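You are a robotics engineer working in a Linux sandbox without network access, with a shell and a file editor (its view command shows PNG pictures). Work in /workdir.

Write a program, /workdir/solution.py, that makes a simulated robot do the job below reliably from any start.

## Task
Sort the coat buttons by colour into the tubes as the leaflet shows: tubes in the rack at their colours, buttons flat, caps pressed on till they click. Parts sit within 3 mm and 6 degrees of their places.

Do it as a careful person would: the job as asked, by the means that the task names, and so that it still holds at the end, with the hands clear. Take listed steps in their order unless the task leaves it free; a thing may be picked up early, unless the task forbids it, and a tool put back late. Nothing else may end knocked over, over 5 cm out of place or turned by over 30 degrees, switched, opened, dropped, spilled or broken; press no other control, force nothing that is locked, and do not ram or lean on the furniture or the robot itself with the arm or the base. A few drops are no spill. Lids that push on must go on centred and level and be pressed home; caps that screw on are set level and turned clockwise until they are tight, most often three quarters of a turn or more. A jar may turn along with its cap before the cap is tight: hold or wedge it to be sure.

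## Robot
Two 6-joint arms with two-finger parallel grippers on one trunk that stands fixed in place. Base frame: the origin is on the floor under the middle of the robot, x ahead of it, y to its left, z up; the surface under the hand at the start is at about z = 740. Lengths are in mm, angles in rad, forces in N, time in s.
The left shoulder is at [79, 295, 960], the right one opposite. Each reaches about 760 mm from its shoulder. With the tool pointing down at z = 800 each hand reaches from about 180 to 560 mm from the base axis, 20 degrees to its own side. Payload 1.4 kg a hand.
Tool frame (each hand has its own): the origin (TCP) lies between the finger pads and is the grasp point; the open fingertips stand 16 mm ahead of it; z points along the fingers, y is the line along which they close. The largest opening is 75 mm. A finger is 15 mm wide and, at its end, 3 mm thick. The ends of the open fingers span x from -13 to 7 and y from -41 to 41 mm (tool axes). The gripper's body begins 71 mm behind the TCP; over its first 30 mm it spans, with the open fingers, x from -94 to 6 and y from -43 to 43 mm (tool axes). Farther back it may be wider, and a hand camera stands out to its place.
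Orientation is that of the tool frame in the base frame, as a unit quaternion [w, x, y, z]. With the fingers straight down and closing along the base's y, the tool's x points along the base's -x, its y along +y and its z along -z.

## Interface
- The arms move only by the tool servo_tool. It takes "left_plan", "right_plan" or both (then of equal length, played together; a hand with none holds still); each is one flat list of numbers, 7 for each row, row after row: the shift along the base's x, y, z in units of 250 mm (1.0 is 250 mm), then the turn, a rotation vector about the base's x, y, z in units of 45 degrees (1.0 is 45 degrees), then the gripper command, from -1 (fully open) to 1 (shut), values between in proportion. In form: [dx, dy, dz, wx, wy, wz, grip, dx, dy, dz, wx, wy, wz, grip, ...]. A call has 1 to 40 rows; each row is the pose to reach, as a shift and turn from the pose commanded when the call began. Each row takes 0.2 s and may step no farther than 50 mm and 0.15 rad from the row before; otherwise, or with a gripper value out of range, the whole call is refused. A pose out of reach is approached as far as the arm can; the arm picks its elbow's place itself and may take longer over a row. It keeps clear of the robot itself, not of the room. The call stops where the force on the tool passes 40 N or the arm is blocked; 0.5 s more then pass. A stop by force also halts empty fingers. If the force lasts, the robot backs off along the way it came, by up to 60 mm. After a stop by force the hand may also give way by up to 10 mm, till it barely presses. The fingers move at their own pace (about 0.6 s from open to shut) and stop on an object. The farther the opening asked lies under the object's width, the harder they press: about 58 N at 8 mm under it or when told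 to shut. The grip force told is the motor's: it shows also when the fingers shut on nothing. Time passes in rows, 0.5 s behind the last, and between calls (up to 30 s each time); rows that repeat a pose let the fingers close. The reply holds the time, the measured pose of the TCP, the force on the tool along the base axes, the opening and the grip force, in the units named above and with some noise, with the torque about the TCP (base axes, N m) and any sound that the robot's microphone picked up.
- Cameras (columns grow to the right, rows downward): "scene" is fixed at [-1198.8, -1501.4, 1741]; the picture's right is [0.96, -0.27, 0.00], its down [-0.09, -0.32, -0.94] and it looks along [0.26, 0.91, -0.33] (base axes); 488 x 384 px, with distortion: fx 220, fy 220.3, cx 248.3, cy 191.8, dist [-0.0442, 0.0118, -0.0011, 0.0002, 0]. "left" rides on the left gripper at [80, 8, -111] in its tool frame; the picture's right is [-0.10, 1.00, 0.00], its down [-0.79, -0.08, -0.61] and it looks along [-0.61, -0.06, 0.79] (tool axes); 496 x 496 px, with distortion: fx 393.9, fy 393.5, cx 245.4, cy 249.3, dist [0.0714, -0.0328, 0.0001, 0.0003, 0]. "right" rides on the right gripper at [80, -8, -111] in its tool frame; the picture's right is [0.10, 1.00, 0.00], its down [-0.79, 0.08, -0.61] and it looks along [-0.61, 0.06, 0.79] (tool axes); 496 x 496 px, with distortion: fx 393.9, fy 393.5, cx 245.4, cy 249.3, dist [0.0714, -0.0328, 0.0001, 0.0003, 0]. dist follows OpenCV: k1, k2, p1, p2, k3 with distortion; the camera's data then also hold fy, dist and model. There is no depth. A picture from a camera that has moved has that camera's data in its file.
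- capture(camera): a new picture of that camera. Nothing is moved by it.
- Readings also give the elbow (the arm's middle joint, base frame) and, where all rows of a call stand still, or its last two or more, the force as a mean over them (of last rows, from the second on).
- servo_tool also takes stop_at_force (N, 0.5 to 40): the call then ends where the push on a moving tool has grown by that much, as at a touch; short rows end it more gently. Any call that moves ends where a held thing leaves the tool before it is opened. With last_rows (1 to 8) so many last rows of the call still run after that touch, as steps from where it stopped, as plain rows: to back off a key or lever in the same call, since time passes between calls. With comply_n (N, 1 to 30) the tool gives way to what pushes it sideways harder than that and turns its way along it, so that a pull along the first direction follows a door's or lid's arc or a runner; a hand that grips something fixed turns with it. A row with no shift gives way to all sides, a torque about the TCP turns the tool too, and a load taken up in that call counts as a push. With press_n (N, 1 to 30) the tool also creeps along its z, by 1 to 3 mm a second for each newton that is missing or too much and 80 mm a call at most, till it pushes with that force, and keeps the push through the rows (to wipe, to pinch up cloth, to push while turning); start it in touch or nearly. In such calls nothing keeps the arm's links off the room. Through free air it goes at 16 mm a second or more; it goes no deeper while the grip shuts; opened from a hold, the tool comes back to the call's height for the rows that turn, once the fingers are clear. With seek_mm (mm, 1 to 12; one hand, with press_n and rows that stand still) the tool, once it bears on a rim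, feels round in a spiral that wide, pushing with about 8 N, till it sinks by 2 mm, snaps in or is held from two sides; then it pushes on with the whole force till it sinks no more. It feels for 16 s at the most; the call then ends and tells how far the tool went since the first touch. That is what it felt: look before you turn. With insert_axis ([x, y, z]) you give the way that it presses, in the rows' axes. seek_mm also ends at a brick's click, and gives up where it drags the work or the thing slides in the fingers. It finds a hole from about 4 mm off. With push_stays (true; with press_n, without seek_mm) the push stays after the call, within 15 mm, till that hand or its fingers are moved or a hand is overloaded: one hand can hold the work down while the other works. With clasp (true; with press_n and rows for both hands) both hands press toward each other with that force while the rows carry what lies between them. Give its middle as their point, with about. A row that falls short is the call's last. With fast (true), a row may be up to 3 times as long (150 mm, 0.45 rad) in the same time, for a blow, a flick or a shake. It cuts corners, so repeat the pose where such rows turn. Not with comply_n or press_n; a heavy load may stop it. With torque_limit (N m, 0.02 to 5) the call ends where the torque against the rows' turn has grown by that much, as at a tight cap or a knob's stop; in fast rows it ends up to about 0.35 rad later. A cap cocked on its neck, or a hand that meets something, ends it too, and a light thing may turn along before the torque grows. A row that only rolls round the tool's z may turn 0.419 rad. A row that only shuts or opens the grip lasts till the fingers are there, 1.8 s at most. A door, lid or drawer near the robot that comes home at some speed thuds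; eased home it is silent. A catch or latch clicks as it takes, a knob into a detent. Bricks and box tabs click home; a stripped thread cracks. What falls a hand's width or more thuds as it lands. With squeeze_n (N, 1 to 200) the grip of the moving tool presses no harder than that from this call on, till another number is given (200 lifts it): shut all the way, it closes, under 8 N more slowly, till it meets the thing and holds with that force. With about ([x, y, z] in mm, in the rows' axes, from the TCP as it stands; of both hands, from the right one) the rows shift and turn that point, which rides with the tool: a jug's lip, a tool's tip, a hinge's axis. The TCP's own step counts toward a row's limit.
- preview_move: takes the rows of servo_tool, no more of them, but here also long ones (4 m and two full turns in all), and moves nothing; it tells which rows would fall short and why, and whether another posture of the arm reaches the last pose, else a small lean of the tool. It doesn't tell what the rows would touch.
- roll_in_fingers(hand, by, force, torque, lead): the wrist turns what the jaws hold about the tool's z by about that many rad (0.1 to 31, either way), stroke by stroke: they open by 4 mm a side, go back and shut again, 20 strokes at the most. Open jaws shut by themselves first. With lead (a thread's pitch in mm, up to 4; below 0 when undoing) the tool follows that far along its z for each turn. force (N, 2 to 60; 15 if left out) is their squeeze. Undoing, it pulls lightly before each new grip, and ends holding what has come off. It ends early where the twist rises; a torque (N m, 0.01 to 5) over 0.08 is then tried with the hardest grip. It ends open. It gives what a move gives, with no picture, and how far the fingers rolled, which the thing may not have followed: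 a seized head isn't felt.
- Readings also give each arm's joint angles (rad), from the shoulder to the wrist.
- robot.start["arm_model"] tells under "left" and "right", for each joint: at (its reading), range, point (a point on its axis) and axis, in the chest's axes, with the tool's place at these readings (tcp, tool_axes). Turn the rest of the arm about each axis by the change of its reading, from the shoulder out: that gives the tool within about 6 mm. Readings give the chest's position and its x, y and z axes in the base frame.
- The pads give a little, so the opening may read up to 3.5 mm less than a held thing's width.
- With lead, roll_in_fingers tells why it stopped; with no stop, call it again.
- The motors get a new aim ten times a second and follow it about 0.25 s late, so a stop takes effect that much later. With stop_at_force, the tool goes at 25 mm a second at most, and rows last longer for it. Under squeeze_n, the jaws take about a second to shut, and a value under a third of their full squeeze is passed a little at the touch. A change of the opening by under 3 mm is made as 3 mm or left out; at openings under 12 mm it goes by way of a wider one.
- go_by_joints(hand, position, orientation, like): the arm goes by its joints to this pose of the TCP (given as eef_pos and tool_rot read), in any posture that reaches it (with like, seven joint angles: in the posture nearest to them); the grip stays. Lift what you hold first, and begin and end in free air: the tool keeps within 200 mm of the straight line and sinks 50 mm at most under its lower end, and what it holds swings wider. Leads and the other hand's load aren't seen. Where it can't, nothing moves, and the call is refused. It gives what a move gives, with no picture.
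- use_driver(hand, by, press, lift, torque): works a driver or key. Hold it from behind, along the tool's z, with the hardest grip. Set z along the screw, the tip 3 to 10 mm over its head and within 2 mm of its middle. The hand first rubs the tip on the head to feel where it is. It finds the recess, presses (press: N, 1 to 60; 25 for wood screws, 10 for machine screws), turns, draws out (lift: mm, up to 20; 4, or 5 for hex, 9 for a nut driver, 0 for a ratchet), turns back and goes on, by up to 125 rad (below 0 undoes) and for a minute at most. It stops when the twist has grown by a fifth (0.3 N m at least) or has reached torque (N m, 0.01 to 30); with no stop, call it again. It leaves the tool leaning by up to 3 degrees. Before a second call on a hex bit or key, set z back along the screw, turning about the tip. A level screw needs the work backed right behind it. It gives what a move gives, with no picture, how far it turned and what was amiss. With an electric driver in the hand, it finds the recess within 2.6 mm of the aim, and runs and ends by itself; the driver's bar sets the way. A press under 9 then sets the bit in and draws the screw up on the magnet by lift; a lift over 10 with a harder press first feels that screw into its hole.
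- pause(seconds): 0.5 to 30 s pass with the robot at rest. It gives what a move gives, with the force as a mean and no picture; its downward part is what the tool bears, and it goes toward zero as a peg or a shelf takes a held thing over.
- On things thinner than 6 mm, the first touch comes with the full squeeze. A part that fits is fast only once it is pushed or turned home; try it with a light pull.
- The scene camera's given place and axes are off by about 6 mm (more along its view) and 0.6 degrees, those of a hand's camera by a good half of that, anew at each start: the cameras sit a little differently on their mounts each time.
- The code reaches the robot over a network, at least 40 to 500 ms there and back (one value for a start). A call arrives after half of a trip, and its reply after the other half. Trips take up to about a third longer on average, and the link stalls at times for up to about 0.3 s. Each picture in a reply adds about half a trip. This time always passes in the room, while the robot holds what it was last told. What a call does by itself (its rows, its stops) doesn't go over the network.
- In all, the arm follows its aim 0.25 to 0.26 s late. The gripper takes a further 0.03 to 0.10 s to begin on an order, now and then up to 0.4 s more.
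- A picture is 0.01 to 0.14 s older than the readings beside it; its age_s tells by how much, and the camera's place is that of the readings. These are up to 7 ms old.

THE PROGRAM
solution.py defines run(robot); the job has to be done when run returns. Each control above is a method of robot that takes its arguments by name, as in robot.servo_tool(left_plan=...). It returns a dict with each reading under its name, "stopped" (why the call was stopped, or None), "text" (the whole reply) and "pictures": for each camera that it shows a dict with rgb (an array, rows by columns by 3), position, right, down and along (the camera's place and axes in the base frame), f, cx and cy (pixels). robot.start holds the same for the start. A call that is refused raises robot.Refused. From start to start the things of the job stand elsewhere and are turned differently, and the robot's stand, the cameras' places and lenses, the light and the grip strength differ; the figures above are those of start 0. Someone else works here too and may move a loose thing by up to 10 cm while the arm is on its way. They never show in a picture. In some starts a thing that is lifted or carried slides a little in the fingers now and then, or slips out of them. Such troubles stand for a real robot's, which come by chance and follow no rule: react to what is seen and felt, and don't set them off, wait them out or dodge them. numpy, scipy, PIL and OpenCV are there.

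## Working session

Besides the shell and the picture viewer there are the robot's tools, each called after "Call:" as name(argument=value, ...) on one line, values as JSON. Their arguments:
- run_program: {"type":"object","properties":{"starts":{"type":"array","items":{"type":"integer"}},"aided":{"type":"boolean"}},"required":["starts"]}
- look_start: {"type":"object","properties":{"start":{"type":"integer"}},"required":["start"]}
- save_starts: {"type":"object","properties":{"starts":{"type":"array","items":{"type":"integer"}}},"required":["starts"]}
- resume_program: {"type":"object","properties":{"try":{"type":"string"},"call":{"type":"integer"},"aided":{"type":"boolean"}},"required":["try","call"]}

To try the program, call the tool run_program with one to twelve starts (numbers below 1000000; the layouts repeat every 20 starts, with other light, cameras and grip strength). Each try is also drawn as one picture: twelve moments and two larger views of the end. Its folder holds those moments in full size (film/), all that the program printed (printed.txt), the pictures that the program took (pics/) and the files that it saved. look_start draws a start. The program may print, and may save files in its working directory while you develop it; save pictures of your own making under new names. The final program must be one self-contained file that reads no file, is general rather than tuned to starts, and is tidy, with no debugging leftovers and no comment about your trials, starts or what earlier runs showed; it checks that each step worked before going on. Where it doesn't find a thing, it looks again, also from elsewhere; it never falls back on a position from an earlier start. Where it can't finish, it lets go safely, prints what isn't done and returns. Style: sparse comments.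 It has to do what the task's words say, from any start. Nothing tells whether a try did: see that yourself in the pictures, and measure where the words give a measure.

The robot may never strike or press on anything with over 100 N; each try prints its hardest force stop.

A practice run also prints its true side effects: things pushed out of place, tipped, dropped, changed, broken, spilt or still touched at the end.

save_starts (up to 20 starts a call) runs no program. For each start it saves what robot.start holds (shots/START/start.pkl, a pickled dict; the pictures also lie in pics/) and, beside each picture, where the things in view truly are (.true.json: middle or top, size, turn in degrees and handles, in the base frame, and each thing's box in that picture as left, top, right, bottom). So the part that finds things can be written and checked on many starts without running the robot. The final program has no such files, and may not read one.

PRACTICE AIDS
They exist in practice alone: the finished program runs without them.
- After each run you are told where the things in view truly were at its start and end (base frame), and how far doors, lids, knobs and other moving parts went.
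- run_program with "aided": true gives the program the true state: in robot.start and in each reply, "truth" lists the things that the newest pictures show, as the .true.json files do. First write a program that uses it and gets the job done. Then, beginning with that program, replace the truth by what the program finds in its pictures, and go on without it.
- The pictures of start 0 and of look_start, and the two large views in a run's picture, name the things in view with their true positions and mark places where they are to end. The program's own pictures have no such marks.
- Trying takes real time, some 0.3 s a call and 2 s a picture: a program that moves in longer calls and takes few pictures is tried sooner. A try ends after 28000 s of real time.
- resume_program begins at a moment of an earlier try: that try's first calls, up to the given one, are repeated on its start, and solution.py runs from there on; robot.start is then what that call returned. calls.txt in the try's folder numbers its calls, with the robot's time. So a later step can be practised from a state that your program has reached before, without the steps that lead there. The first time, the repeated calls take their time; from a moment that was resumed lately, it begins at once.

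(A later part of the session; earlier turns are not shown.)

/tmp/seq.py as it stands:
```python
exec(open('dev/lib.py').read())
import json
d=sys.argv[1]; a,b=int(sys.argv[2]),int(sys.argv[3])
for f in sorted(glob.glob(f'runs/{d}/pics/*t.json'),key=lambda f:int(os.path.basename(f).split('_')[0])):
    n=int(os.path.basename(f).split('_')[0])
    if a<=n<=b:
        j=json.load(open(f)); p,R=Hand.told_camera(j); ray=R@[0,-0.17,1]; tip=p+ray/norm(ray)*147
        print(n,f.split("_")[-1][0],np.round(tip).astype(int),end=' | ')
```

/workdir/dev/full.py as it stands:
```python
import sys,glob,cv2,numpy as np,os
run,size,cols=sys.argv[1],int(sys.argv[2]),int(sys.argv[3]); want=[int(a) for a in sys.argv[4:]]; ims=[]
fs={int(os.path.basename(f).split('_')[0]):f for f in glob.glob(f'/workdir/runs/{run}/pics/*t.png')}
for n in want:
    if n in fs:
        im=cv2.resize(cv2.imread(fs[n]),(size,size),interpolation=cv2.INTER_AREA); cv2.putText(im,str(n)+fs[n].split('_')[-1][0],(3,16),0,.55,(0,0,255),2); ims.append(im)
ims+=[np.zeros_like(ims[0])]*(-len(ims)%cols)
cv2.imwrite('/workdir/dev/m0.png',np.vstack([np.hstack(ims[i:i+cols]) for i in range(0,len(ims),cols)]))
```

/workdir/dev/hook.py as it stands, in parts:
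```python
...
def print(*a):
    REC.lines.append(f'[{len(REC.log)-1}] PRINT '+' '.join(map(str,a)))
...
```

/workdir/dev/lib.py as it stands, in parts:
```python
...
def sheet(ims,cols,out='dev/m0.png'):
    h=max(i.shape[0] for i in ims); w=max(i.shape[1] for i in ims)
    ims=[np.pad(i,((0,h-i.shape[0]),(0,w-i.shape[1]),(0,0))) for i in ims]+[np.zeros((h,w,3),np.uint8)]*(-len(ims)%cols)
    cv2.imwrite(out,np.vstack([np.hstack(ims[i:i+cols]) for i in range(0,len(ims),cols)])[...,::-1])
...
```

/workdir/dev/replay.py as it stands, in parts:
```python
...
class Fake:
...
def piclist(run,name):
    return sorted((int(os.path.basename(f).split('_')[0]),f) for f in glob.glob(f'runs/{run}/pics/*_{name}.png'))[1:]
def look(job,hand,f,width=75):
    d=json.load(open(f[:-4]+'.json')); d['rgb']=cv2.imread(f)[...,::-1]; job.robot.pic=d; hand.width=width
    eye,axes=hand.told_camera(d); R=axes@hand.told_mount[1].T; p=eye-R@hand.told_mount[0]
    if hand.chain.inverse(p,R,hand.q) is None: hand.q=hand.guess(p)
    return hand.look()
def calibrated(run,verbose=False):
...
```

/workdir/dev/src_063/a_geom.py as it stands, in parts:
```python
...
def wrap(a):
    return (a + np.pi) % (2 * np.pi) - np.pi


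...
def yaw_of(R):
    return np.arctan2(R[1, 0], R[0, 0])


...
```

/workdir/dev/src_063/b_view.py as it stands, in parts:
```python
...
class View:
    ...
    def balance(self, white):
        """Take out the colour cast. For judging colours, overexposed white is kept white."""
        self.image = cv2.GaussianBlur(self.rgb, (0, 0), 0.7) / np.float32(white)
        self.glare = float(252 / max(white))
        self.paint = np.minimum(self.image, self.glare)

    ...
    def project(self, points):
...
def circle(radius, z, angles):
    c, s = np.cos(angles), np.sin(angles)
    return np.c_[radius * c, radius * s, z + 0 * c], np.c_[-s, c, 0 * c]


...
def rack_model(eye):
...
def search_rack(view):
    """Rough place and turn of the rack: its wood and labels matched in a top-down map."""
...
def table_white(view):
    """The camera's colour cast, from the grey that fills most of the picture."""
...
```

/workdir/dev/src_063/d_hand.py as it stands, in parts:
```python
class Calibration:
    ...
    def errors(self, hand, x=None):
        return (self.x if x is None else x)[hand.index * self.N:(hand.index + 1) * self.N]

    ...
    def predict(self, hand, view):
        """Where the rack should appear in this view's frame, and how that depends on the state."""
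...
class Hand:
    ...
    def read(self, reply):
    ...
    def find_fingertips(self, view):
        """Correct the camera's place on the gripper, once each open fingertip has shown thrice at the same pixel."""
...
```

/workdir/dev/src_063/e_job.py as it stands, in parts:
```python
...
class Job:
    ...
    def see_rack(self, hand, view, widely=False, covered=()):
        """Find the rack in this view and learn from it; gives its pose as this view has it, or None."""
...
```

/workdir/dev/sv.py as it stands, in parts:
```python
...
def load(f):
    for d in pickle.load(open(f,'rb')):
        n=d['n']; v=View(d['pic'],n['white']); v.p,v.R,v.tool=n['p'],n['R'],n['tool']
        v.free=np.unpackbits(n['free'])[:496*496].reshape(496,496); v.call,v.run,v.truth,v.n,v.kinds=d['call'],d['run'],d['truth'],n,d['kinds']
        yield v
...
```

Call:
run_program(starts=[540,541,542,543,544,545,546,547,548,549])

```text
start 540: the program ran to its end; ended at 1759 s after 1271 calls; force stops 0; side effects: none; picture: runs/063_start540/film.png
truly, at the start (base frame, mm): tube rack middle [520.0, 23.0, 752.0], turned -86.0 degrees; coat button middle [419.0, 356.0, 747.0], turned -37.0 degrees; coat button middle [505.0, 300.0, 747.0], turned -88.0 degrees; coat button middle [359.0, 248.0, 747.0], turned -89.0 degrees; yellow-banded tube middle [374.0, -247.0, 763.0], turned -91.0 degrees; coat button middle [389.0, 301.0, 747.0], turned -50.0 degrees; coat button middle [477.0, 243.0, 747.0], turned -10.0 degrees; pink-banded tube middle [590.0, -252.0, 763.0], turned -91.0 degrees; coat button middle [365.0, 359.0, 747.0], turned -36.0 degrees; coat button middle [446.0, 302.0, 747.0], turned -46.0 degrees; coat button middle [530.0, 243.0, 747.0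], turned -47.0 degrees; cream-banded tube middle [446.0, -249.0, 763.0], turned -91.0 degrees; coat button middle [481.0, 357.0, 747.0], turned -70.0 degrees; coat button middle [418.0, 243.0, 747.0], turned -91.0 degrees; tube cap middle [444.0, -320.0, 751.0], turned -91.0 degrees; tube cap middle [588.0, -323.0, 751.0], turned -91.0 degrees
truly, at the end (base frame, mm): tube rack middle [521.0, 22.0, 752.0], turned -86.0 degrees; blue-banded tube middle [518.0, 121.0, 771.0], turned -13.0 degrees; yellow-banded tube middle [524.0, 55.0, 771.0], turned -62.0 degrees; coat button middle [525.0, 55.0, 759.0], turned -78.0 degrees; coat button middle [524.0, 55.0, 765.0], turned -36.0 degrees; pink-banded tube middle [530.0, -10.0, 771.0], turned -63.0 degrees; coat button middle [529.0, -10.0, 765.0], turned -85.0 degrees; coat button middle [529.0, -11.0, 771.0], turned -92.0 degrees; coat button middle [529.0, -9.0, 759.0], turned -72.0 degrees; cream-banded tube middle [535.0, -76.0, 771.0], turned -72.0 degrees; coat button middle [534.0, -77.0, 765.0], turned -162.0 degrees; coat button middle [535.0, -76.0, 759.0], turned -165.0 degrees; tube cap middle [518.0, 121.0, 788.0], turned -13.0 degrees; tube cap middle [524.0, 55.0, 788.0], turned -51.0 degrees; coat button tray middle [453.0, 299.0, 746.0], turned -92.0 degrees; tube tray middle [481.0, -285.0, 746.0], turned -91.0 degrees
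Trouble: the yellow cap was not felt at its place
Done.

start 541: the program ran to its end; ended at 1159 s after 1154 calls; force stops 0; side effects: none; picture: runs/063_start541/film.png
truly, at the start (base frame, mm): tube rack middle [380.0, 105.0, 752.0], turned 67.0 degrees; blue-banded tube middle [462.0, -172.0, 763.0], turned -108.0 degrees; coat button middle [357.0, 449.0, 747.0], turned -33.0 degrees; coat button middle [447.0, 399.0, 747.0], turned -84.0 degrees; coat button middle [305.0, 337.0, 747.0], turned -85.0 degrees; yellow-banded tube middle [325.0, -128.0, 763.0], turned -108.0 degrees; coat button middle [477.0, 458.0, 747.0], turned -42.0 degrees; coat button middle [332.0, 392.0, 747.0], turned -46.0 degrees; coat button middle [424.0, 340.0, 747.0], turned -5.0 degrees; pink-banded tube middle [530.0, -194.0, 763.0], turned -108.0 degrees; coat button middle [303.0, 448.0, 747.0], turned -31.0 degrees; coat button middle [388.0, 397.0, 747.0], turned -42.0 degrees; coat button middle [477.0, 345.0, 747.0], turned -43.0 degrees; cream-banded tube middle [393.0, -150.0, 763.0], turned -108.0 degrees; coat button middle [419.0, 454.0, 747.0], turned -66.0 degrees; coat button middle [365.0, 336.0, 747.0], turned -87.0 degrees
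truly, at the end (base frame, mm): tube rack middle [380.0, 106.0, 752.0], turned 67.0 degrees; pink-banded tube middle [386.0, 138.0, 771.0], turned -68.0 degrees; coat button middle [386.0, 137.0, 765.0], turned -93.0 degrees; coat button middle [387.0, 139.0, 759.0], turned -90.0 degrees; cream-banded tube middle [412.0, 199.0, 771.0], turned -30.0 degrees; coat button middle [410.0, 199.0, 765.0], turned -102.0 degrees; tube cap middle [336.0, 16.0, 788.0], turned -72.0 degrees; tube cap middle [362.0, 77.0, 788.0], turned -59.0 degrees; tube cap middle [386.0, 138.0, 788.0], turned -94.0 degrees; tube cap middle [412.0, 199.0, 788.0], turned -23.0 degrees; coat button tray middle [390.0, 396.0, 746.0], turned -88.0 degrees; leaflet middle [646.0, 173.0, 873.0], turned -90.0 degrees; tube tray middle [417.0, -195.0, 746.0], turned -108.0 degrees
Done.

start 542: the program ran to its end; ended at 1412 s after 1328 calls; force stops 0; side effects: none; picture: runs/063_start542/film.png
truly, at the start (base frame, mm): tube rack middle [507.0, 105.0, 752.0], turned -24.0 degrees; blue-banded tube middle [557.0, -127.0, 763.0], turned -73.0 degrees; coat button middle [432.0, 399.0, 747.0], turned -5.0 degrees; coat button middle [535.0, 397.0, 747.0], turned -56.0 degrees; coat button middle [438.0, 276.0, 747.0], turned -57.0 degrees; yellow-banded tube middle [419.0, -169.0, 763.0], turned -73.0 degrees; coat button middle [533.0, 463.0, 747.0], turned -14.0 degrees; coat button middle [384.0, 373.0, 747.0], turned -4.0 degrees; coat button middle [586.0, 362.0, 747.0], turned -16.0 degrees; cream-banded tube middle [488.0, -148.0, 763.0], turned -73.0 degrees; coat button middle [484.0, 432.0, 747.0], turned -38.0 degrees; tube cap middle [509.0, -216.0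, 751.0], turned -73.0 degrees; tube cap middle [440.0, -237.0, 751.0], turned -73.0 degrees; coat button tray middle [485.0, 367.0, 746.0], turned -60.0 degrees; tube tray middle [533.0, -172.0, 746.0], turned -73.0 degrees
truly, at the end (base frame, mm): tube rack middle [508.0, 105.0, 752.0], turned -24.0 degrees; cream-banded tube middle [602.0, 71.0, 771.0], turned -54.0 degrees; coat button middle [602.0, 71.0, 765.0], turned -79.0 degrees; coat button middle [602.0, 71.0, 759.0], turned -85.0 degrees; tube cap middle [420.0, 149.0, 788.0], turned -32.0 degrees; tube cap middle [480.0, 123.0, 788.0], turned -40.0 degrees; tube cap middle [542.0, 97.0, 788.0], turned -13.0 degrees; tube cap middle [602.0, 71.0, 788.0], turned -14.0 degrees; coat button tray middle [490.0, 371.0, 746.0], turned -60.0 degrees
Done.

start 543: the program ran to its end; ended at 1375 s after 1111 calls; force stops 0; side effects: none; picture: runs/063_start543/film.png
truly, at the start (base frame, mm): tube rack middle [326.0, -89.0, 752.0], turned 161.0 degrees; blue-banded tube middle [466.0, -366.0, 763.0], turned -100.0 degrees; coat button middle [358.0, 197.0, 747.0], turned -37.0 degrees; coat button middle [444.0, 141.0, 747.0], turned -88.0 degrees; coat button middle [298.0, 89.0, 747.0], turned -89.0 degrees; yellow-banded tube middle [324.0, -340.0, 763.0], turned -100.0 degrees; coat button middle [478.0, 197.0, 747.0], turned -46.0 degrees; coat button middle [329.0, 142.0, 747.0], turned -50.0 degrees; coat button middle [416.0, 83.0, 747.0], turned -10.0 degrees; pink-banded tube middle [537.0, -379.0, 763.0], turned -100.0 degrees; coat button middle [304.0, 200.0, 747.0], turned -36.0 degrees; coat button middle [385.0, 143.0, 747.0], turned -46.0 degrees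; coat button middle [469.0, 84.0, 747.0], turned -48.0 degrees; cream-banded tube middle [395.0, -353.0, 763.0], turned -100.0 degrees; coat button middle [420.0, 197.0, 747.0], turned -70.0 degrees; coat button middle [357.0, 84.0, 747.0], turned -91.0 degrees
truly, at the end (base frame, mm): tube rack middle [326.0, -90.0, 752.0], turned 161.0 degrees; blue-banded tube middle [418.0, -128.0, 771.0], turned -63.0 degrees; coat button middle [417.0, -127.0, 765.0], turned -73.0 degrees; coat button middle [419.0, -127.0, 771.0], turned -115.0 degrees; coat button middle [417.0, -128.0, 759.0], turned -120.0 degrees; yellow-banded tube middle [356.0, -107.0, 771.0], turned -58.0 degrees; coat button middle [356.0, -108.0, 765.0], turned -92.0 degrees; coat button middle [356.0, -106.0, 771.0], turned -76.0 degrees; coat button middle [356.0, -108.0, 759.0], turned -33.0 degrees; pink-banded tube middle [293.0, -84.0, 771.0], turned -48.0 degrees; coat button middle [293.0, -84.0, 765.0], turned -70.0 degrees; coat button middle [293.0, -84.0, 771.0], turned -78.0 degrees; cream-banded tube middle [231.0, -62.0, 771.0], turned -36.0 degrees; coat button middle [231.0, -62.0, 759.0], turned -120.0 degrees; coat button middle [231.0, -61.0, 765.0], turned -114.0 degrees; coat button tray middle [387.0, 141.0, 746.0], turned -92.0 degrees
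Done.

start 544: the program ran to its end; ended at 2114 s after 1814 calls; force stops 0; side effects: none; picture: runs/063_start544/film.png
truly, at the start (base frame, mm): tube rack middle [430.0, -36.0, 752.0], turned -120.0 degrees; blue-banded tube middle [555.0, -299.0, 763.0], turned -96.0 degrees; coat button middle [326.0, 304.0, 747.0], turned -29.0 degrees; coat button middle [420.0, 261.0, 747.0], turned -80.0 degrees; coat button middle [283.0, 188.0, 747.0], turned -81.0 degrees; yellow-banded tube middle [411.0, -285.0, 763.0], turned -96.0 degrees; coat button middle [445.0, 322.0, 747.0], turned -37.0 degrees; coat button middle [305.0, 246.0, 747.0], turned -42.0 degrees; coat button middle [401.0, 201.0, 747.0], turned -1.0 degrees; coat button middle [273.0, 299.0, 747.0], turned -27.0 degrees; coat button middle [361.0, 255.0, 747.0], turned -37.0 degrees; coat button middle [453.0, 209.0, 747.0], turned -39.0 degrees; cream-banded tube middle [483.0, -292.0, 763.0], turned -96.0 degrees; coat button middle [388.0, 314.0, 747.0], turned -61.0 degrees; coat button middle [342.0, 192.0, 747.0], turned -83.0 degrees; tube cap middle [476.0, -362.0, 751.0], turned -96.0 degrees
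truly, at the end (base frame, mm): tube rack middle [430.0, -36.0, 752.0], turned -120.0 degrees; blue-banded tube middle [484.0, 48.0, 771.0], turned -57.0 degrees; coat button middle [483.0, 48.0, 765.0], turned -77.0 degrees; yellow-banded tube middle [451.0, -10.0, 771.0], turned -62.0 degrees; coat button middle [452.0, -11.0, 759.0], turned -88.0 degrees; coat button middle [451.0, -11.0, 765.0], turned 12.0 degrees; pink-banded tube middle [419.0, -68.0, 771.0], turned -62.0 degrees; coat button middle [420.0, -68.0, 771.0], turned -38.0 degrees; coat button middle [419.0, -68.0, 765.0], turned -79.0 degrees; coat button middle [418.0, -67.0, 759.0], turned -73.0 degrees; cream-banded tube middle [387.0, -124.0, 771.0], turned -69.0 degrees; coat button middle [387.0, -125.0, 765.0], turned -117.0 degrees; coat button middle [387.0, -125.0, 759.0], turned -180.0 degrees; tube cap middle [484.0, 48.0, 788.0], turned -45.0 degrees; tube cap middle [451.0, -10.0, 788.0], turned -50.0 degrees; coat button tray middle [383.0, 249.0, 746.0], turned -84.0 degrees
Trouble: the fingers did not get hold of the blue button
Trouble: the fingers did not get hold of the blue button
Trouble: the fingers did not get hold of the blue button
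Trouble: the fingers did not get hold of the blue button
Trouble: the fingers did not get hold of the blue button
Trouble: the fingers did not get hold of the blue button
Trouble: the fingers did not get hold of the blue button
Trouble: the fingers did not get hold of the blue button
Trouble: the fingers did not get hold of the yellow button
Trouble: the fingers did not get hold of the yellow button
Trouble: the left arm was stopped: it is caught
Trouble: the fingers did not get hold of the yellow button
Trouble: the fingers did not get hold of the yellow button
Trouble: the fingers did not get hold of the yellow button
Trouble: the fingers did not get hold of the yellow button
Trouble: the fingers did not get hold of the yellow button
Trouble: the fingers did not get hold of the pink button
Trouble: the fingers did not get hold of the pink button
Trouble: the fingers did not get hold of the pink button
Trouble: the fingers did not get hold of the pink button
Trouble: the fingers did not get hold of the pink button
Trouble: the fingers did not get hold of the pink button
Trouble: the fingers did not get hold of the pink button
Trouble: the fingers did not get hold of the pink button
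Trouble: the fingers did not get hold of the cream button
Trouble: the fingers did not get hold of the cream button
Trouble: the fingers did not get hold of the cream button
Trouble: the fingers did not get hold of the cream button
Trouble: the fingers did not get hold of the cream button
Trouble: the fingers did not get hold of the cream button
Trouble: the fingers did not get hold of the cream button
Trouble: the fingers did not get hold of the cream button
Done.

start 545: the program ran to its end; ended at 1400 s after 1069 calls; force stops 0; side effects: none; picture: runs/063_start545/film.png
truly, at the start (base frame, mm): tube rack middle [437.0, 3.0, 752.0], turned -81.0 degrees; blue-banded tube middle [393.0, -263.0, 763.0], turned -107.0 degrees; coat button middle [339.0, 329.0, 747.0], turned -29.0 degrees; coat button middle [432.0, 286.0, 747.0], turned -80.0 degrees; coat button middle [294.0, 214.0, 747.0], turned -81.0 degrees; yellow-banded tube middle [255.0, -220.0, 763.0], turned -107.0 degrees; coat button middle [457.0, 346.0, 747.0], turned -38.0 degrees; coat button middle [317.0, 271.0, 747.0], turned -42.0 degrees; coat button middle [412.0, 225.0, 747.0], turned -2.0 degrees; pink-banded tube middle [461.0, -284.0, 763.0], turned -107.0 degrees; coat button middle [285.0, 325.0, 747.0], turned -28.0 degrees; coat button middle [373.0, 279.0, 747.0], turned -38.0 degrees; coat button middle [465.0, 233.0, 747.0], turned -40.0 degrees; cream-banded tube middle [324.0, -241.0, 763.0], turned -107.0 degrees; coat button middle [400.0, 338.0, 747.0], turned -62.0 degrees; coat button middle [353.0, 217.0, 747.0], turned -83.0 degrees
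truly, at the end (base frame, mm): tube rack middle [437.0, 3.0, 752.0], turned -81.0 degrees; yellow-banded tube middle [437.0, 36.0, 771.0], turned -141.0 degrees; coat button middle [436.0, 35.0, 759.0], turned -29.0 degrees; pink-banded tube middle [449.0, -29.0, 771.0], turned -75.0 degrees; coat button middle [449.0, -30.0, 771.0], turned -125.0 degrees; coat button middle [448.0, -29.0, 765.0], turned -67.0 degrees; coat button middle [449.0, -29.0, 759.0], turned -79.0 degrees; cream-banded tube middle [458.0, -94.0, 771.0], turned -95.0 degrees; coat button middle [459.0, -94.0, 759.0], turned -118.0 degrees; coat button middle [459.0, -94.0, 765.0], turned -138.0 degrees; tube cap middle [427.0, 102.0, 788.0], turned -93.0 degrees; tube cap middle [437.0, 36.0, 788.0], turned -58.0 degrees; coat button tray middle [381.0, 278.0, 746.0], turned -84.0 degrees; tube tray middle [347.0, -286.0, 746.0], turned -107.0 degrees; leaflet middle [642.0, 40.0, 873.0], turned -90.0 degrees
Trouble: the cream button slipped out of the fingers
Done.

start 546: the program ran to its end; ended at 1523 s after 1168 calls; force stops 0; side effects: none; picture: runs/063_start546/film.png
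truly, at the start (base frame, mm): tube rack middle [380.0, -101.0, 752.0], turned -27.0 degrees; blue-banded tube middle [564.0, -367.0, 763.0], turned -106.0 degrees; coat button middle [395.0, 235.0, 747.0], turned -55.0 degrees; coat button middle [460.0, 156.0, 747.0], turned -106.0 degrees; coat button middle [509.0, 199.0, 747.0], turned -63.0 degrees; coat button middle [350.0, 192.0, 747.0], turned -68.0 degrees; pink-banded tube middle [633.0, -386.0, 763.0], turned -106.0 degrees; coat button middle [345.0, 255.0, 747.0], turned -53.0 degrees; coat button middle [405.0, 175.0, 747.0], turned -64.0 degrees; cream-banded tube middle [495.0, -347.0, 763.0], turned -106.0 degrees; coat button middle [454.0, 217.0, 747.0], turned -88.0 degrees; tube cap middle [476.0, -416.0, 751.0], turned -106.0 degrees; tube cap middle [614.0, -454.0, 751.0], turned -106.0 degrees; tube cap middle [406.0, -396.0, 751.0], turned -106.0 degrees; tube cap middle [545.0, -435.0, 751.0], turned -106.0 degrees; tube tray middle [520.0, -392.0, 746.0], turned -106.0 degrees
truly, at the end (base frame, mm): tube rack middle [380.0, -101.0, 752.0], turned -27.0 degrees; coat button middle [472.0, -140.0, 765.0], turned -150.0 degrees; coat button tray middle [410.0, 177.0, 746.0], turned -110.0 degrees; tube tray middle [520.0, -392.0, 746.0], turned -106.0 degrees
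Trouble: the fingers did not get hold of the cream button
Done.

start 547: the program ran to its end; ended at 1007 s after 1046 calls; force stops 0; side effects: none; picture: runs/063_start547/film.png
truly, at the start (base frame, mm): tube rack middle [359.0, 63.0, 752.0], turned 49.0 degrees; blue-banded tube middle [396.0, -165.0, 763.0], turned -91.0 degrees; coat button middle [348.0, 392.0, 747.0], turned -40.0 degrees; coat button middle [431.0, 332.0, 747.0], turned -91.0 degrees; coat button middle [283.0, 286.0, 747.0], turned -91.0 degrees; yellow-banded tube middle [252.0, -162.0, 763.0], turned -91.0 degrees; coat button middle [316.0, 338.0, 747.0], turned -53.0 degrees; coat button middle [401.0, 276.0, 747.0], turned -12.0 degrees; pink-banded tube middle [468.0, -166.0, 763.0], turned -91.0 degrees; coat button middle [294.0, 397.0, 747.0], turned -38.0 degrees; coat button middle [373.0, 337.0, 747.0], turned -48.0 degrees; coat button middle [454.0, 274.0, 747.0], turned -50.0 degrees; cream-banded tube middle [324.0, -163.0, 763.0], turned -91.0 degrees; coat button middle [410.0, 390.0, 747.0], turned -72.0 degrees; coat button middle [342.0, 279.0, 747.0], turned -94.0 degrees; tube cap middle [323.0, -234.0, 751.0], turned -91.0 degrees
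truly, at the end (base frame, mm): tube rack middle [358.0, 63.0, 752.0], turned 49.0 degrees; pink-banded tube middle [375.0, 92.0, 771.0], turned -58.0 degrees; coat button middle [374.0, 92.0, 765.0], turned -111.0 degrees; cream-banded tube middle [418.0, 141.0, 771.0], turned -54.0 degrees; coat button middle [418.0, 141.0, 765.0], turned -98.0 degrees; coat button middle [419.0, 142.0, 759.0], turned -126.0 degrees; tube cap middle [288.0, -7.0, 788.0], turned -52.0 degrees; tube cap middle [331.0, 42.0, 788.0], turned -49.0 degrees; tube cap middle [375.0, 92.0, 788.0], turned -110.0 degrees; tube cap middle [418.0, 141.0, 788.0], turned -50.0 degrees; coat button tray middle [374.0, 335.0, 746.0], turned -95.0 degrees; leaflet middle [642.0, 90.0, 873.0], turned -90.0 degrees; tube tray middle [360.0, -200.0, 746.0], turned -91.0 degrees
Done.

start 548: the program ran to its end; ended at 1243 s after 1059 calls; force stops 0; side effects: none; picture: runs/063_start548/film.png
truly, at the start (base frame, mm): tube rack middle [345.0, 8.0, 752.0], turned 170.0 degrees; blue-banded tube middle [466.0, -174.0, 763.0], turned -82.0 degrees; coat button middle [323.0, 337.0, 747.0], turned -37.0 degrees; coat button middle [410.0, 281.0, 747.0], turned -88.0 degrees; coat button middle [264.0, 228.0, 747.0], turned -89.0 degrees; yellow-banded tube middle [324.0, -194.0, 763.0], turned -82.0 degrees; coat button middle [443.0, 338.0, 747.0], turned -45.0 degrees; coat button middle [294.0, 282.0, 747.0], turned -50.0 degrees; coat button middle [382.0, 224.0, 747.0], turned -9.0 degrees; coat button middle [269.0, 340.0, 747.0], turned -35.0 degrees; coat button middle [351.0, 283.0, 747.0], turned -46.0 degrees; coat button middle [435.0, 225.0, 747.0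], turned -47.0 degrees; cream-banded tube middle [395.0, -184.0, 763.0], turned -82.0 degrees; coat button middle [385.0, 338.0, 747.0], turned -70.0 degrees; coat button middle [323.0, 224.0, 747.0], turned -91.0 degrees; tube cap middle [405.0, -254.0, 751.0], turned -82.0 degrees
truly, at the end (base frame, mm): tube rack middle [345.0, 7.0, 752.0], turned 170.0 degrees; blue-banded tube middle [442.0, -16.0, 771.0], turned -62.0 degrees; coat button middle [441.0, -16.0, 765.0], turned -79.0 degrees; coat button middle [443.0, -16.0, 759.0], turned -124.0 degrees; coat button middle [443.0, -17.0, 771.0], turned -73.0 degrees; yellow-banded tube middle [376.0, -4.0, 771.0], turned -60.0 degrees; coat button middle [377.0, -5.0, 771.0], turned -95.0 degrees; coat button middle [376.0, -3.0, 759.0], turned -84.0 degrees; coat button middle [377.0, -5.0, 765.0], turned -39.0 degrees; pink-banded tube middle [311.0, 7.0, 771.0], turned -48.0 degrees; coat button middle [311.0, 7.0, 765.0], turned -129.0 degrees; coat button middle [311.0, 8.0, 771.0], turned -91.0 degrees; coat button middle [311.0, 6.0, 759.0], turned -85.0 degrees; cream-banded tube middle [246.0, 19.0, 771.0], turned -41.0 degrees; coat button middle [246.0, 18.0, 759.0], turned -131.0 degrees; coat button middle [246.0, 19.0, 765.0], turned -130.0 degrees
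Done.

start 549: the program ran to its end; ended at 1105 s after 1080 calls; force stops 0; side effects: none; picture: runs/063_start549/film.png
truly, at the start (base frame, mm): tube rack middle [411.0, -43.0, 752.0], turned 168.0 degrees; blue-banded tube middle [423.0, -247.0, 763.0], turned -75.0 degrees; coat button middle [391.0, 248.0, 747.0], turned -35.0 degrees; coat button middle [478.0, 195.0, 747.0], turned -87.0 degrees; coat button middle [334.0, 139.0, 747.0], turned -87.0 degrees; coat button middle [363.0, 192.0, 747.0], turned -49.0 degrees; coat button middle [452.0, 137.0, 747.0], turned -8.0 degrees; pink-banded tube middle [492.0, -229.0, 763.0], turned -75.0 degrees; coat button middle [337.0, 250.0, 747.0], turned -34.0 degrees; coat button middle [419.0, 195.0, 747.0], turned -44.0 degrees; coat button middle [505.0, 139.0, 747.0], turned -46.0 degrees; cream-banded tube middle [353.0, -266.0, 763.0], turned -75.0 degrees; coat button middle [452.0, 251.0, 747.0], turned -68.0 degrees; coat button middle [393.0, 135.0, 747.0], turned -89.0 degrees; tube cap middle [372.0, -334.0, 751.0], turned -75.0 degrees; tube cap middle [511.0, -297.0, 751.0], turned -75.0 degrees
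truly, at the end (base frame, mm): tube rack middle [411.0, -43.0, 752.0], turned 168.0 degrees; blue-banded tube middle [506.0, -71.0, 771.0], turned -55.0 degrees; coat button middle [505.0, -70.0, 771.0], turned -75.0 degrees; coat button middle [505.0, -71.0, 759.0], turned -120.0 degrees; yellow-banded tube middle [442.0, -56.0, 771.0], turned -45.0 degrees; coat button middle [441.0, -57.0, 765.0], turned -83.0 degrees; coat button middle [441.0, -56.0, 759.0], turned -71.0 degrees; coat button middle [442.0, -55.0, 771.0], turned -28.0 degrees; pink-banded tube middle [377.0, -43.0, 771.0], turned -45.0 degrees; coat button middle [377.0, -41.0, 765.0], turned -70.0 degrees; coat button middle [378.0, -42.0, 771.0], turned -73.0 degrees; cream-banded tube middle [312.0, -28.0, 771.0], turned -32.0 degrees; coat button middle [313.0, -29.0, 765.0], turned -113.0 degrees; coat button middle [312.0, -27.0, 759.0], turned -121.0 degrees; tube cap middle [506.0, -71.0, 788.0], turned -41.0 degrees; tube cap middle [441.0, -56.0, 788.0], turned -43.0 degrees
Done.
```

```bash
cd /workdir && python3 /tmp/seq.py 063_start544 225 520 | sed 's/  */ /g'
```

```text
240 r [415 -76 767] | 245 r [413 -77 818] | 250 r [ 465 -294 807] | 253 r [ 470 -294 789] | 264 r [ 377 -134 841] | 268 r [ 376 -135 795] | 279 r [ 376 -136 778] | 282 r [ 375 -137 827] | 285 l [214 294 933] | 287 l [288 239 969] | 290 l [283 341 969] | 292 l [403 282 984] | 294 l [240 238 957] | 296 l [382 176 985] | 301 l [277 190 768] | 308 l [467 251 777] | 314 l [358 297 770] | 320 l [514 236 787] | 327 l [304 186 771] | 331 l [286 174 740] | 342 l [295 176 770] | 346 l [285 166 741] | 356 l [281 148 768] | 359 l [216 294 928] | 361 l [286 239 968] | 363 l [281 339 969] | 365 l [399 283 983] | 367 l [236 238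 955] | 369 l [381 173 985] | 375 l [467 251 779] | 381 l [280 186 769] | 385 l [296 168 741] | 397 l [290 176 771] | 401 l [277 171 741] | 411 l [288 167 769] | 415 l [274 167 743] | 426 l [283 158 766] | 429 l [268 167 744] | 440 l [256 163 768] | 443 l [217 294 929] | 445 l [289 242 972] | 447 l [285 340 972] | 449 l [398 282 986] | 452 l [235 239 959] | 454 l [381 176 984] | 456 l [477 234 915] | 458 l [244 365 957] | 464 l [269 221 766] | 470 l [462 253 784] | 476 l [272 195 768] | 483 l [413 262 778] | 487 l [424 258 743] | 499 l [417 254 780] | 502 l [419 262 746] | 515 l [446 309 780] | 519 l [443 326 744] | 
```

Call:
save_starts(starts=[544])

```text
shots/544: start.pkl, pics/000_scene.true.json, pics/000_right.true.json, pics/000_left.true.json
```

```bash
cd /workdir && python3 dev/full.py 063_start544 300 5 301 327 331 342 346 385 401 415 487 502; sed -n 322,352p runs/063_start544/calls.txt | tr '\n' ';'; python3 /tmp/seq.py 063_start544 1000 1330 | sed 's/  */ /g'
```

```text
322 387.5 s capture;323 389.6 s servo_tool;324 389.8 s capture;325 392.2 s servo_tool;326 392.5 s capture;327 395.0 s servo_tool;328 395.2 s capture;329 396.9 s preview_move;330 397.2 s preview_move;331 399.3 s servo_tool;332 400.7 s servo_tool;333 400.9 s capture;334 402.4 s preview_move;335 402.7 s preview_move;336 404.0 s servo_tool;337 406.1 s servo_tool;338 407.5 s servo_tool;339 407.7 s capture;340 409.5 s servo_tool;341 410.6 s servo_tool;342 411.5 s servo_tool;343 411.8 s capture;344 413.1 s servo_tool;345 414.2 s servo_tool;346 415.2 s servo_tool;347 416.3 s servo_tool;348 417.6 s preview_move;349 417.8 s preview_move;350 419.1 s servo_tool;351 420.1 s go_by_joints;352 422.2 s servo_tool;1002 l [417 310 773] | 1007 l [402 320 743] | 1017 l [411 331 772] | 1023 l [359 182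 771] | 1027 l [369 175 742] | 1041 l [363 169 772] | 1045 l [354 185 743] | 1054 l [269 55 977] | 1059 l [473 250 781] | 1065 l [289 192 769] | 1068 l [221 294 935] | 1070 l [291 236 976] | 1072 l [288 339 973] | 1074 l [403 281 986] | 1077 l [238 237 959] | 1079 l [384 173 987] | 1084 l [307 187 769] | 1090 l [490 235 782] | 1096 l [451 250 779] | 1099 l [443 253 747] | 1106 l [446 252 739] | 1115 l [434 255 742] | 1122 l [439 254 741] | 1128 l [474 32 810] | 1132 l [482 32 801] | 1151 l [481 33 793] | 1154 l [486 30 839] | 1157 l [472 43 819] | 1159 l [322 68 991] | 1161 l [412 -45 924] | 1164 l [471 30 821] | 1166 l [331 69 990] | 1168 l [423 -42 934] | 1171 l [474 39 818] | 1173 l [327 67 992] | 1175 l [410 -41 921] | 1179 l [473 36 807] | 1183 l [331 66 994] | 1186 l [485 34 827] | 1189 l [254 291 964] | 1191 l [ 313 234 1003] | 1193 l [ 313 343 1003] | 1196 l [ 425 278 1008] | 1198 l [258 231 973] | 1203 l [297 183 786] | 1207 l [305 169 751] | 1213 l [303 170 741] | 1221 l [296 174 743] | 1226 l [475 34 818] | 1230 l [477 34 802] | 1242 l [477 33 793] | 1257 l [475 36 792] | 1261 l [475 37 829] | 1266 l [342 300 787] | 1271 l [348 300 751] | 1278 l [348 299 741] | 1284 l [341 300 743] | 1289 l [479 32 820] | 1292 l [479 33 802] | 1302 l [480 33 792] | 1305 l [479 35 827] | 1310 l [434 194 792] | 1314 l [424 189 752] | 1321 l [424 187 742] | 1327 l [420 193 744] | 
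```

View /workdir/dev/m0.png

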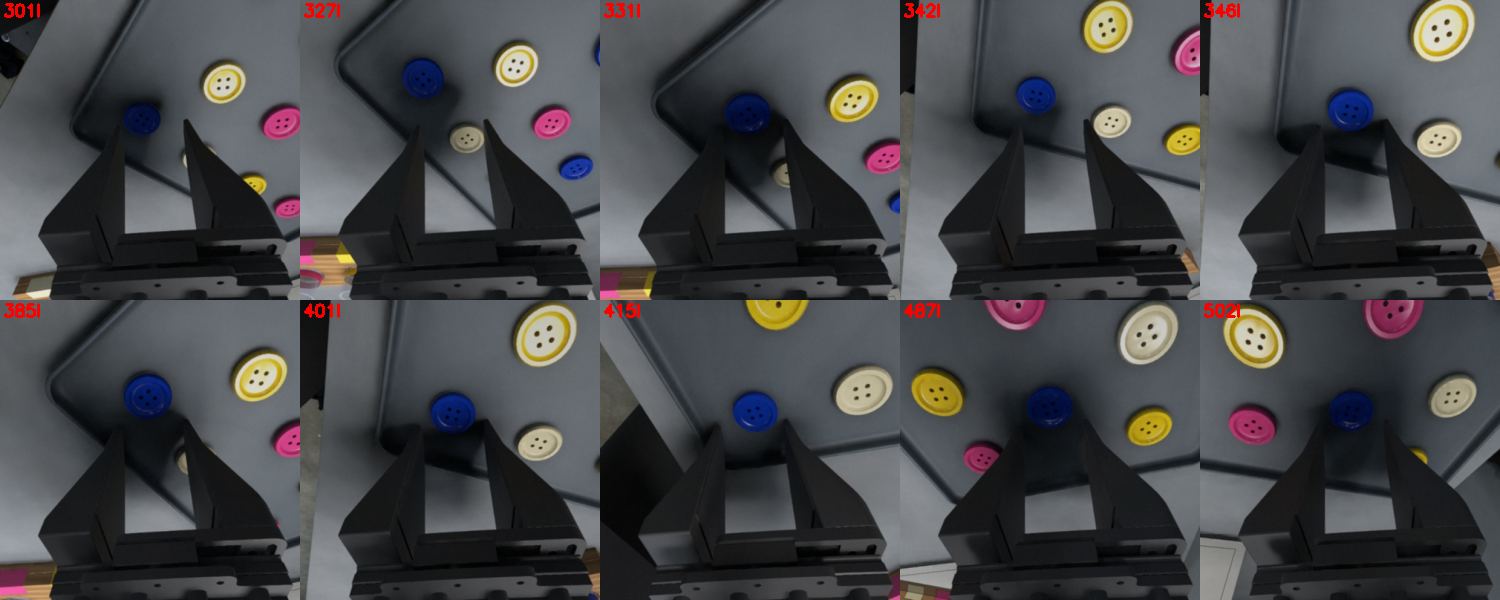

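```bash
cd /workdir && python3 /tmp/seq.py 063_start544 0 62 | sed 's/  */ /g'; cat > /tmp/m.py <<'E'
exec(open('dev/replay.py').read())
def dbg(what,**kw):
    if what=='rack': print('   rack n',kw['count'],'share %.2f'%kw['share'],kw['dt'],kw['dr'])
    if what=='print': print('  ',kw['text'])
run='063_start544'; job=calibrated(run,True)
print(job.calibration.errors(job.hands[0]).round(3)); print(job.calibration.errors(job.hands[1]).round(3))
E
python3 /tmp/m.py
```

```text
0 l [300 123 946] | 0 r [ 289 -138 945] | 3 l [243 298 965] | 6 l [303 251 999] | 8 l [294 351 999] | 11 l [ 405 301 1001] | 13 l [238 248 964] | 16 l [390 192 999] | 18 l [484 257 933] | 21 l [331 88 998] | 23 l [415 -43 916] | 26 l [402 -32 886] | 28 l [ 350 71 1017] | 31 l [389 -19 935] | 33 l [421 -70 889] | 36 l [ 366 59 1017] | 38 l [394 -22 933] | 41 l [432 -47 887] | 44 l [416 -56 823] | 48 l [309 55 982] | 52 l [422 -54 930] | 56 r [ 237 -302 965] | 58 r [ 298 -250 999] | 61 r [ 294 -351 998] |    mount [ 4.22 -1.77 -5.28] miss 0.05 n [3, 4]
   rack n 553 share 0.91 [448.63 -78.82  24.3 ] [   3.08   -9.63 -121.71]
   rack n 104 share 0.18 [-1.42  2.67 -2.23] [ 1.03 -0.44 -0.14]
left 26 False [412.88 -44.93  -2.13]
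   rack n 117 share 0.18 [ 2.04 -0.92  2.53] [-0.09 -0.19 -0.22]
left 28 False [412.88 -44.93  -2.13]
   rack n 108 share 0.17 [-1.84  0.64 -0.73] [ 0.06  0.08 -0.17]
left 31 False [412.88 -44.93  -2.13]
   rack n 63 share 0.12 [ 1.21 -1.5   0.07] [-0.05 -0.04 -0.07]
left 33 False [412.88 -44.93  -2.13]
   mount [ 7.6  -1.47  1.43] miss 0.12 n [7, 6]
   rack n 436 share 0.85 [ 9.19  0.6  -1.26] [-0.43  2.85  2.1 ]
   rack n 368 share 0.77 [ 0.53  1.12 -1.73] [ 0.32  0.59 -0.05]
right 80 True [433.1  -26.14  -2.05]
   rack n 423 share 0.93 [-0.46  0.01  0.38] [0.19 0.23 0.12]
right 83 True [433.58 -25.71  -2.05]
   rack n 475 share 0.93 [-0.24 -0.48 -0.6 ] [-0.05  0.11  0.05]
right 85 True [433.3  -25.99  -2.05]
   rack n 366 share 0.91 [-0.36  0.52  0.07] [ 0.11  0.07 -0.04]
right 89 True [433.24 -26.05  -2.05]
[-0.06  0.02  0.04  0.08  0.    0.02 -0.    0.   -0.    0.    0.    0.    0.    0.    0.   -0.    0.   -0.31  0.1  -0.26  0.    0.   -0.    0.    0.    0.53]
[ 0.03 -0.    0.   -0.05  0.02 -0.01  0.    0.   -0.   -0.   -0.   -0.    0.   -0.    0.   -0.    0.    0.01  0.07 -0.3  -0.    0.   -0.   -0.   -0.    0.18]
```

```bash
cd /workdir && sed -n '/^class Fit/,$p' src/b_view.py; cat > /tmp/m.py <<'E'
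exec(open('dev/replay.py').read())
def dbg(what,**kw):
    if what=='rack': print('   rack n',kw['count'],'share %.2f'%kw['share'],kw['dt'],kw['dr'])
run='063_start544'
r=Fake(); r.start=pickle.load(open('shots/544/start.pkl','rb')); job=Job(r); hand=job.hands[0]; P=dict(piclist(run,'left'))
for n in (3,6,8,11,13,16,18):
    v=look(job,hand,P[n]); hand.tints.append(table_white(v)); hand.white=np.median(hand.tints,0); v.balance(hand.white); hand.find_fingertips(v)
ims=[]
for n,wide in ((23,1),(26,0),(28,1),(31,1),(33,0),(38,1),(41,0),(44,0),(52,1)):
    v=look(job,hand,P[n]); t,R,H=job.calibration.predict(hand,v); sc,g,yaw=search_rack(v)
    print(n,'wide' if wide else 'narrow','search %.2f'%sc,g-t,'%.0f'%np.degrees(wrap(yaw-yaw_of(R))),'sig',np.sqrt(np.diag(H@job.calibration.P@H.T)))
    im=v.rgb.copy()
    for q in v.project(rack_model((v.p-t)@R)[0]@R.T+t): cv2.circle(im,(int(q[0]),int(q[1])),1,(255,0,0),-1)
    cv2.putText(im,str(n),(3,25),0,1,(255,0,0),2)
    if n in (26,33,41,44): ims.append(cv2.resize(im,(380,380)))
    if n!=28: print('  ->',job.see_rack(hand,v,widely=bool(wide)) is not None)
sheet(ims,4)
E
python3 /tmp/m.py
```

```text
class Fit:
    """Pose of an edge model in a picture, refined from a guess with the covariance `prior`.

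    `model(eye)` gives edge points and tangents in the thing's frame, as seen from `eye` in that frame.
    """

    def __init__(self, view, model, t0, R0, prior, start=3.0, free=None, faint=0.8):
        free = view.free if free is None else free
        stiffness = np.linalg.inv(prior)
        x = np.zeros(6)
        scales = [s for s in (14, 10, 7, 5, 3.5, 2.5, 1.7, 1.2) if s <= start] + [1.0, 0.8, 0.8]
        for scale in scales:
            t, R = t0 + x[:3], rot(x[3:]) @ R0
            points, tangents = model((view.p - t) @ R)
            arms = points @ R.T
            uv = view.project(arms + t)
            along = view.project(arms + t + 0.2 * tangents @ R.T) - uv
            normal = np.c_[along[:, 1], -along[:, 0]] / (np.linalg.norm(along, axis=1)[:, None] + 1e-9)
            shift = np.stack([((view.project(arms + t + 0.1 * e) - uv) * normal).sum(1) * 10 for e in np.eye(3)], 1)
            J = np.c_[shift, np.cross(arms, shift)]
            offset, strength, seen = self.find_edges(view, free, uv, normal, scale)
            seen &= view.depth(arms + t) > 30
            trust = np.clip(strength / faint, 0, 1) ** 2 * seen
            step = np.zeros(6)
            for _ in range(5):
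                w = trust / (1 + ((offset - J @ step) / (0.6 * scale)) ** 2) ** 2 / (1.5 * scale) ** 2
                info = J.T @ (J * w[:, None])
                step = np.linalg.solve(info + stiffness, J.T @ (w * offset) - stiffness @ x)
            x = x + step
        self.t, self.R, self.x, self.info = t0 + x[:3], rot(x[3:]) @ R0, x, info
        hits = seen & (trust > 0.2) & (np.abs(offset - J @ step) < 1.0)
        self.count = int(hits.sum())
        self.share = self.count / max(1, seen.sum())
        self.share_outside_glare = self.count / max(1, (hits | seen & (sample(view.rgb, uv).min(1) < 235)).sum())
        self.seen = seen.mean()

    @staticmethod
    def find_edges(view, free, uv, normal, scale):
        step = 0.5 if scale < 3 else 1.0
        k = int(np.ceil((2.5 * scale + 2) / step))
        s = np.arange(-k, k + 1) * step
        line = uv[:, None] + normal[:, None] * s[None, :, None]
        ok = sample(free, line) > 0
        values = sample(view.image, line)
        level = cv2.blur(values, (int(8 / step) + 1, 1))
        slope = np.linalg.norm(np.gradient(values, step, axis=1) / np.sqrt(4 * level + 20), axis=2)
        rows = np.arange(len(uv))
        i = np.clip((slope * ok * np.exp(-0.5 * (s / (1.5 * scale + 0.5)) ** 2)).argmax(1), 1, len(s) - 2)
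        for _ in range(3):
            here = slope[rows, i]
            i = np.clip(i + (slope[rows, i + 1] > here) - (slope[rows, i - 1] > here), 1, len(s) - 2)
        a, b, c = slope[rows, i - 1], slope[rows, i], slope[rows, i + 1]
        offset = s[i] + step * np.clip(0.5 * (a - c) / np.minimum(a - 2 * b + c, -1e-6), -1, 1)
        near = int(2 / step)
        return offset, b * ok[rows, i], ok[:, k - near:k + near + 1].all(1)


def spread(*sigmas):
    return np.diag(np.array(sigmas, float) ** 2)


def segment(a, b, step):
    a, b = np.array(a, float), np.array(b, float)
    n = max(2, int(norm(b - a) / step))
    return a + (np.arange(n)[:, None] + 0.5) / n * (b - a), np.tile((b - a) / norm(b - a), (n, 1))


def circle(radius, z, angles):
    c, s = np.cos(angles), np.sin(angles)
    return np.c_[radius * c, radius * s, z + 0 * c], np.c_[-s, c, 0 * c]


def ring(t, radius, z):
    return t + circle(radius, z, np.arange(24) * np.pi / 12)[0]


def joined(pieces):
    return np.vstack([p[0] for p in pieces]), np.vstack([p[1] for p in pieces])


def rack_edges():
    a, b = RACK_HALF
    corners = [(-a, b, 0), (a, b, 0), (a, -b, 0), (-a, -b, 0), (-a, b, 0)]
    pieces = [segment(p, q, 3) for p, q in zip(corners, corners[1:])]
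    for u, _, _ in HOLES.values():
        left, right = u - LABEL_HALF, u + LABEL_HALF
        corners = [(left, -b, 0), (left, LABEL_BACK, 0), (right, LABEL_BACK, 0), (right, -b, 0)]
        pieces += [segment(p, q, 2) for p, q in zip(corners, corners[1:])]
    return joined(pieces)


RACK_EDGES = rack_edges()


def rack_model(eye):
    pieces = [RACK_EDGES]
    for hole in HOLES.values():
        away = np.arctan2(*(hole - eye)[1::-1])
        for radius, z, half in ((20, 0, 180), (18.4, -1.6, 80)):
            points, tangents = circle(radius, z, away + np.radians(np.arange(-half, half, 8.0)))
            pieces.append((points + hole, tangents))
    return joined(pieces)


def search_rack(view):
    """Rough place and turn of the rack: its wood and labels matched in a top-down map."""
    pitch, reach = 3.0, 168.0
    origin = np.array([130.0, -380.0]) - reach
    image, valid = view.top_down(origin, (295, 366), pitch, RACK_Z)
    r, g, b = np.moveaxis(image, -1, 0)
    total = r + g + b + 30
    rg, gb = (r - g) / total, (g - b) / total
    glaring = image.max(2) > view.glare - 3
    wood = ((rg > 0.035) | glaring) & (gb > 0.03) & (r > 60)
    blue, yellow = rg + gb < -0.12 + 0.08 * glaring, (gb > 0.08) & (rg <= 0.035)
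    pink = (rg > 0.06 - 0.04 * glaring) & (gb < 0)
    maps = [np.float32(m & valid) for m in (wood, blue, yellow, pink, ~(wood | blue | yellow | pink))]
    x, y = np.meshgrid(*[np.arange(-reach, reach + 1, pitch)] * 2)
    best = (-np.inf, None, None)
    for yaw in np.radians(np.arange(0, 360, 5)):
        u, v = x * np.cos(yaw) + y * np.sin(yaw), y * np.cos(yaw) - x * np.sin(yaw)
        inside = 1.0 * ((abs(u) < RACK_HALF[0]) & (abs(v) < RACK_HALF[1]))
        around = ((abs(u) < RACK_HALF[0] + 15) & (abs(v) < RACK_HALF[1] + 15)) - inside
        labels = [inside * (abs(u - h[0]) < LABEL_HALF) * (v < LABEL_BACK) for h in HOLES.values()]
        kernels = [inside - around - 1.5 * sum(labels), 3 * labels[0], 3 * labels[1], 3 * labels[2],
                   2 * labels[3] - inside]
        score = sum(cv2.matchTemplate(m, np.float32(k), cv2.TM_CCORR) for m, k in zip(maps, kernels))
        _, top, _, at = cv2.minMaxLoc(score)
        if top > best[0]:
            best = (top, np.r_[origin + reach + np.array(at) * pitch, RACK_Z], yaw)
    return best[0] * pitch ** 2 / (4 * RACK_HALF[0] * RACK_HALF[1]), best[1], best[2]


def fit_rack_widely(view, t, yaw, free=None):
    """The best rack fit from several guesses of the camera's tilt and distance."""
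    guesses = [(np.zeros(3), 1.0)] + [(0.07 * np.array([np.cos(a), np.sin(a), 0]), k)
                                      for a in np.arange(4) * np.pi / 2 for k in (0.95, 1.05)]
    best = None
    for tilt, k in guesses:
        fit = Fit(view, rack_model, view.p + (t - view.p) * k, rot(tilt) @ rot(UP * yaw),
                  spread(25, 25, 25, 0.08, 0.08, 0.08), start=10, free=free)
        if best is None or fit.count > best.count:
            best = fit
        if best.share > 0.93:
            break
    return best


def table_white(view):
    """The camera's colour cast, from the grey that fills most of the picture."""
    pixels = view.rgb[view.free > 0]
    pixels = pixels[(pixels.min(1) > 70) & (pixels.max(1) < 245)]
    tint = pixels / pixels.mean(1, keepdims=True)
    tint = tint[np.abs(tint - 1).max(1) < 0.25]
    if len(tint) < 2000:
        return np.ones(3)
    white = np.median(tint, 0)
    for _ in range(5):
        white = np.median(tint[np.argsort(np.abs(tint - white).sum(1))[:len(tint) // 3]], 0)
    return white


def fingertip_pixel(view, guess, outward):
    """Where a fingertip's dark outline ends against the table, to a part of a pixel; or None."""
    grey = view.rgb.mean(2)
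    across = np.array([-outward[1], outward[0]])
    a, b = np.meshgrid(np.arange(-32, 32, 0.25), np.arange(-32, 40, 0.25))
    patch = sample(grey, guess + a[..., None] * across - b[..., None] * outward)
    dark, bright = np.percentile(patch, 4), np.median(patch[:40])
    if bright < dark + 35:
        return None
    _, labels = cv2.connectedComponents(np.uint8(patch < (dark + bright) / 2))
    base = labels[-1][labels[-1] > 0]
    if not len(base):
        return None
    finger = labels == np.bincount(base).argmax()
    widths = finger.sum(1) / 4
    top = int(np.argmax(widths >= 3.5))
    if top < 8 or top + 24 >= len(widths) or not 5 < widths[top + 16] < 16:
        return None
    middle = a[top + 6:top + 12][finger[top + 6:top + 12]].mean()
    return guess + middle * across - b[top, 0] * outward

23 wide search 0.64 [472. -83.   0.] -120 sig [23.01 25.74 18.    0.06  0.06  1.  ]
   rack n 557 share 0.92 [448.6  -78.81  24.31] [   3.09   -9.63 -121.71]
  -> True
26 narrow search 0.25 [-33.84  63.94   0.  ] -3 sig [4.01 3.92 3.77 0.01 0.01 0.  ]
   rack n 103 share 0.18 [-1.45  2.67 -2.19] [ 1.05 -0.39 -0.15]
  -> False
28 wide search 0.84 [-24.84  24.94   0.  ] 2 sig [4.75 2.92 4.23 0.01 0.01 0.  ]
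31 wide search 0.85 [-15.84  18.94   0.  ] 2 sig [1.4  1.57 0.91 0.01 0.01 0.  ]
   rack n 568 share 0.88 [-12.16  11.35 -11.9 ] [ 1.48  1.5  -0.02]
  -> True
33 narrow search 0.65 [-16.19   9.97   0.  ] 2 sig [1.49 1.55 0.55 0.01 0.01 0.  ]
   rack n 55 share 0.10 [-1.25  0.22 -0.13] [ 0.02  0.02 -0.06]
  -> False
38 wide search 0.87 [-16.19  18.97  -0.  ] 2 sig [1.32 1.24 1.03 0.   0.   0.  ]
   rack n 545 share 0.87 [-12.57  11.79  -9.64] [0.42 0.41 0.05]
  -> True
41 narrow search 0.57 [-5.49 14.41 -0.  ] 1 sig [1.38 1.24 0.53 0.01 0.01 0.  ]
   rack n 378 share 0.89 [ -5.49   5.99 -12.2 ] [ 1.05  0.8  -0.02]
  -> True
44 narrow search 0.58 [ 15.23 -10.27   0.  ] 0 sig [1.71 1.88 0.89 0.01 0.01 0.01]
   rack n 77 share 0.18 [-1.08  2.31 -0.57] [ 0.13  0.01 -0.13]
  -> False
52 wide search 0.55 [0.23 4.73 0.  ] 0 sig [1.43 1.75 0.48 0.   0.   0.01]
   rack n 342 share 0.90 [ 0.08  1.87 -2.77] [ 0.8   0.06 -0.45]
  -> True[ WARN:0@10.470] global loadsave.cpp:1063 imwrite_ Unsupported depth image for selected encoder is fallbacked to CV_8U.
```

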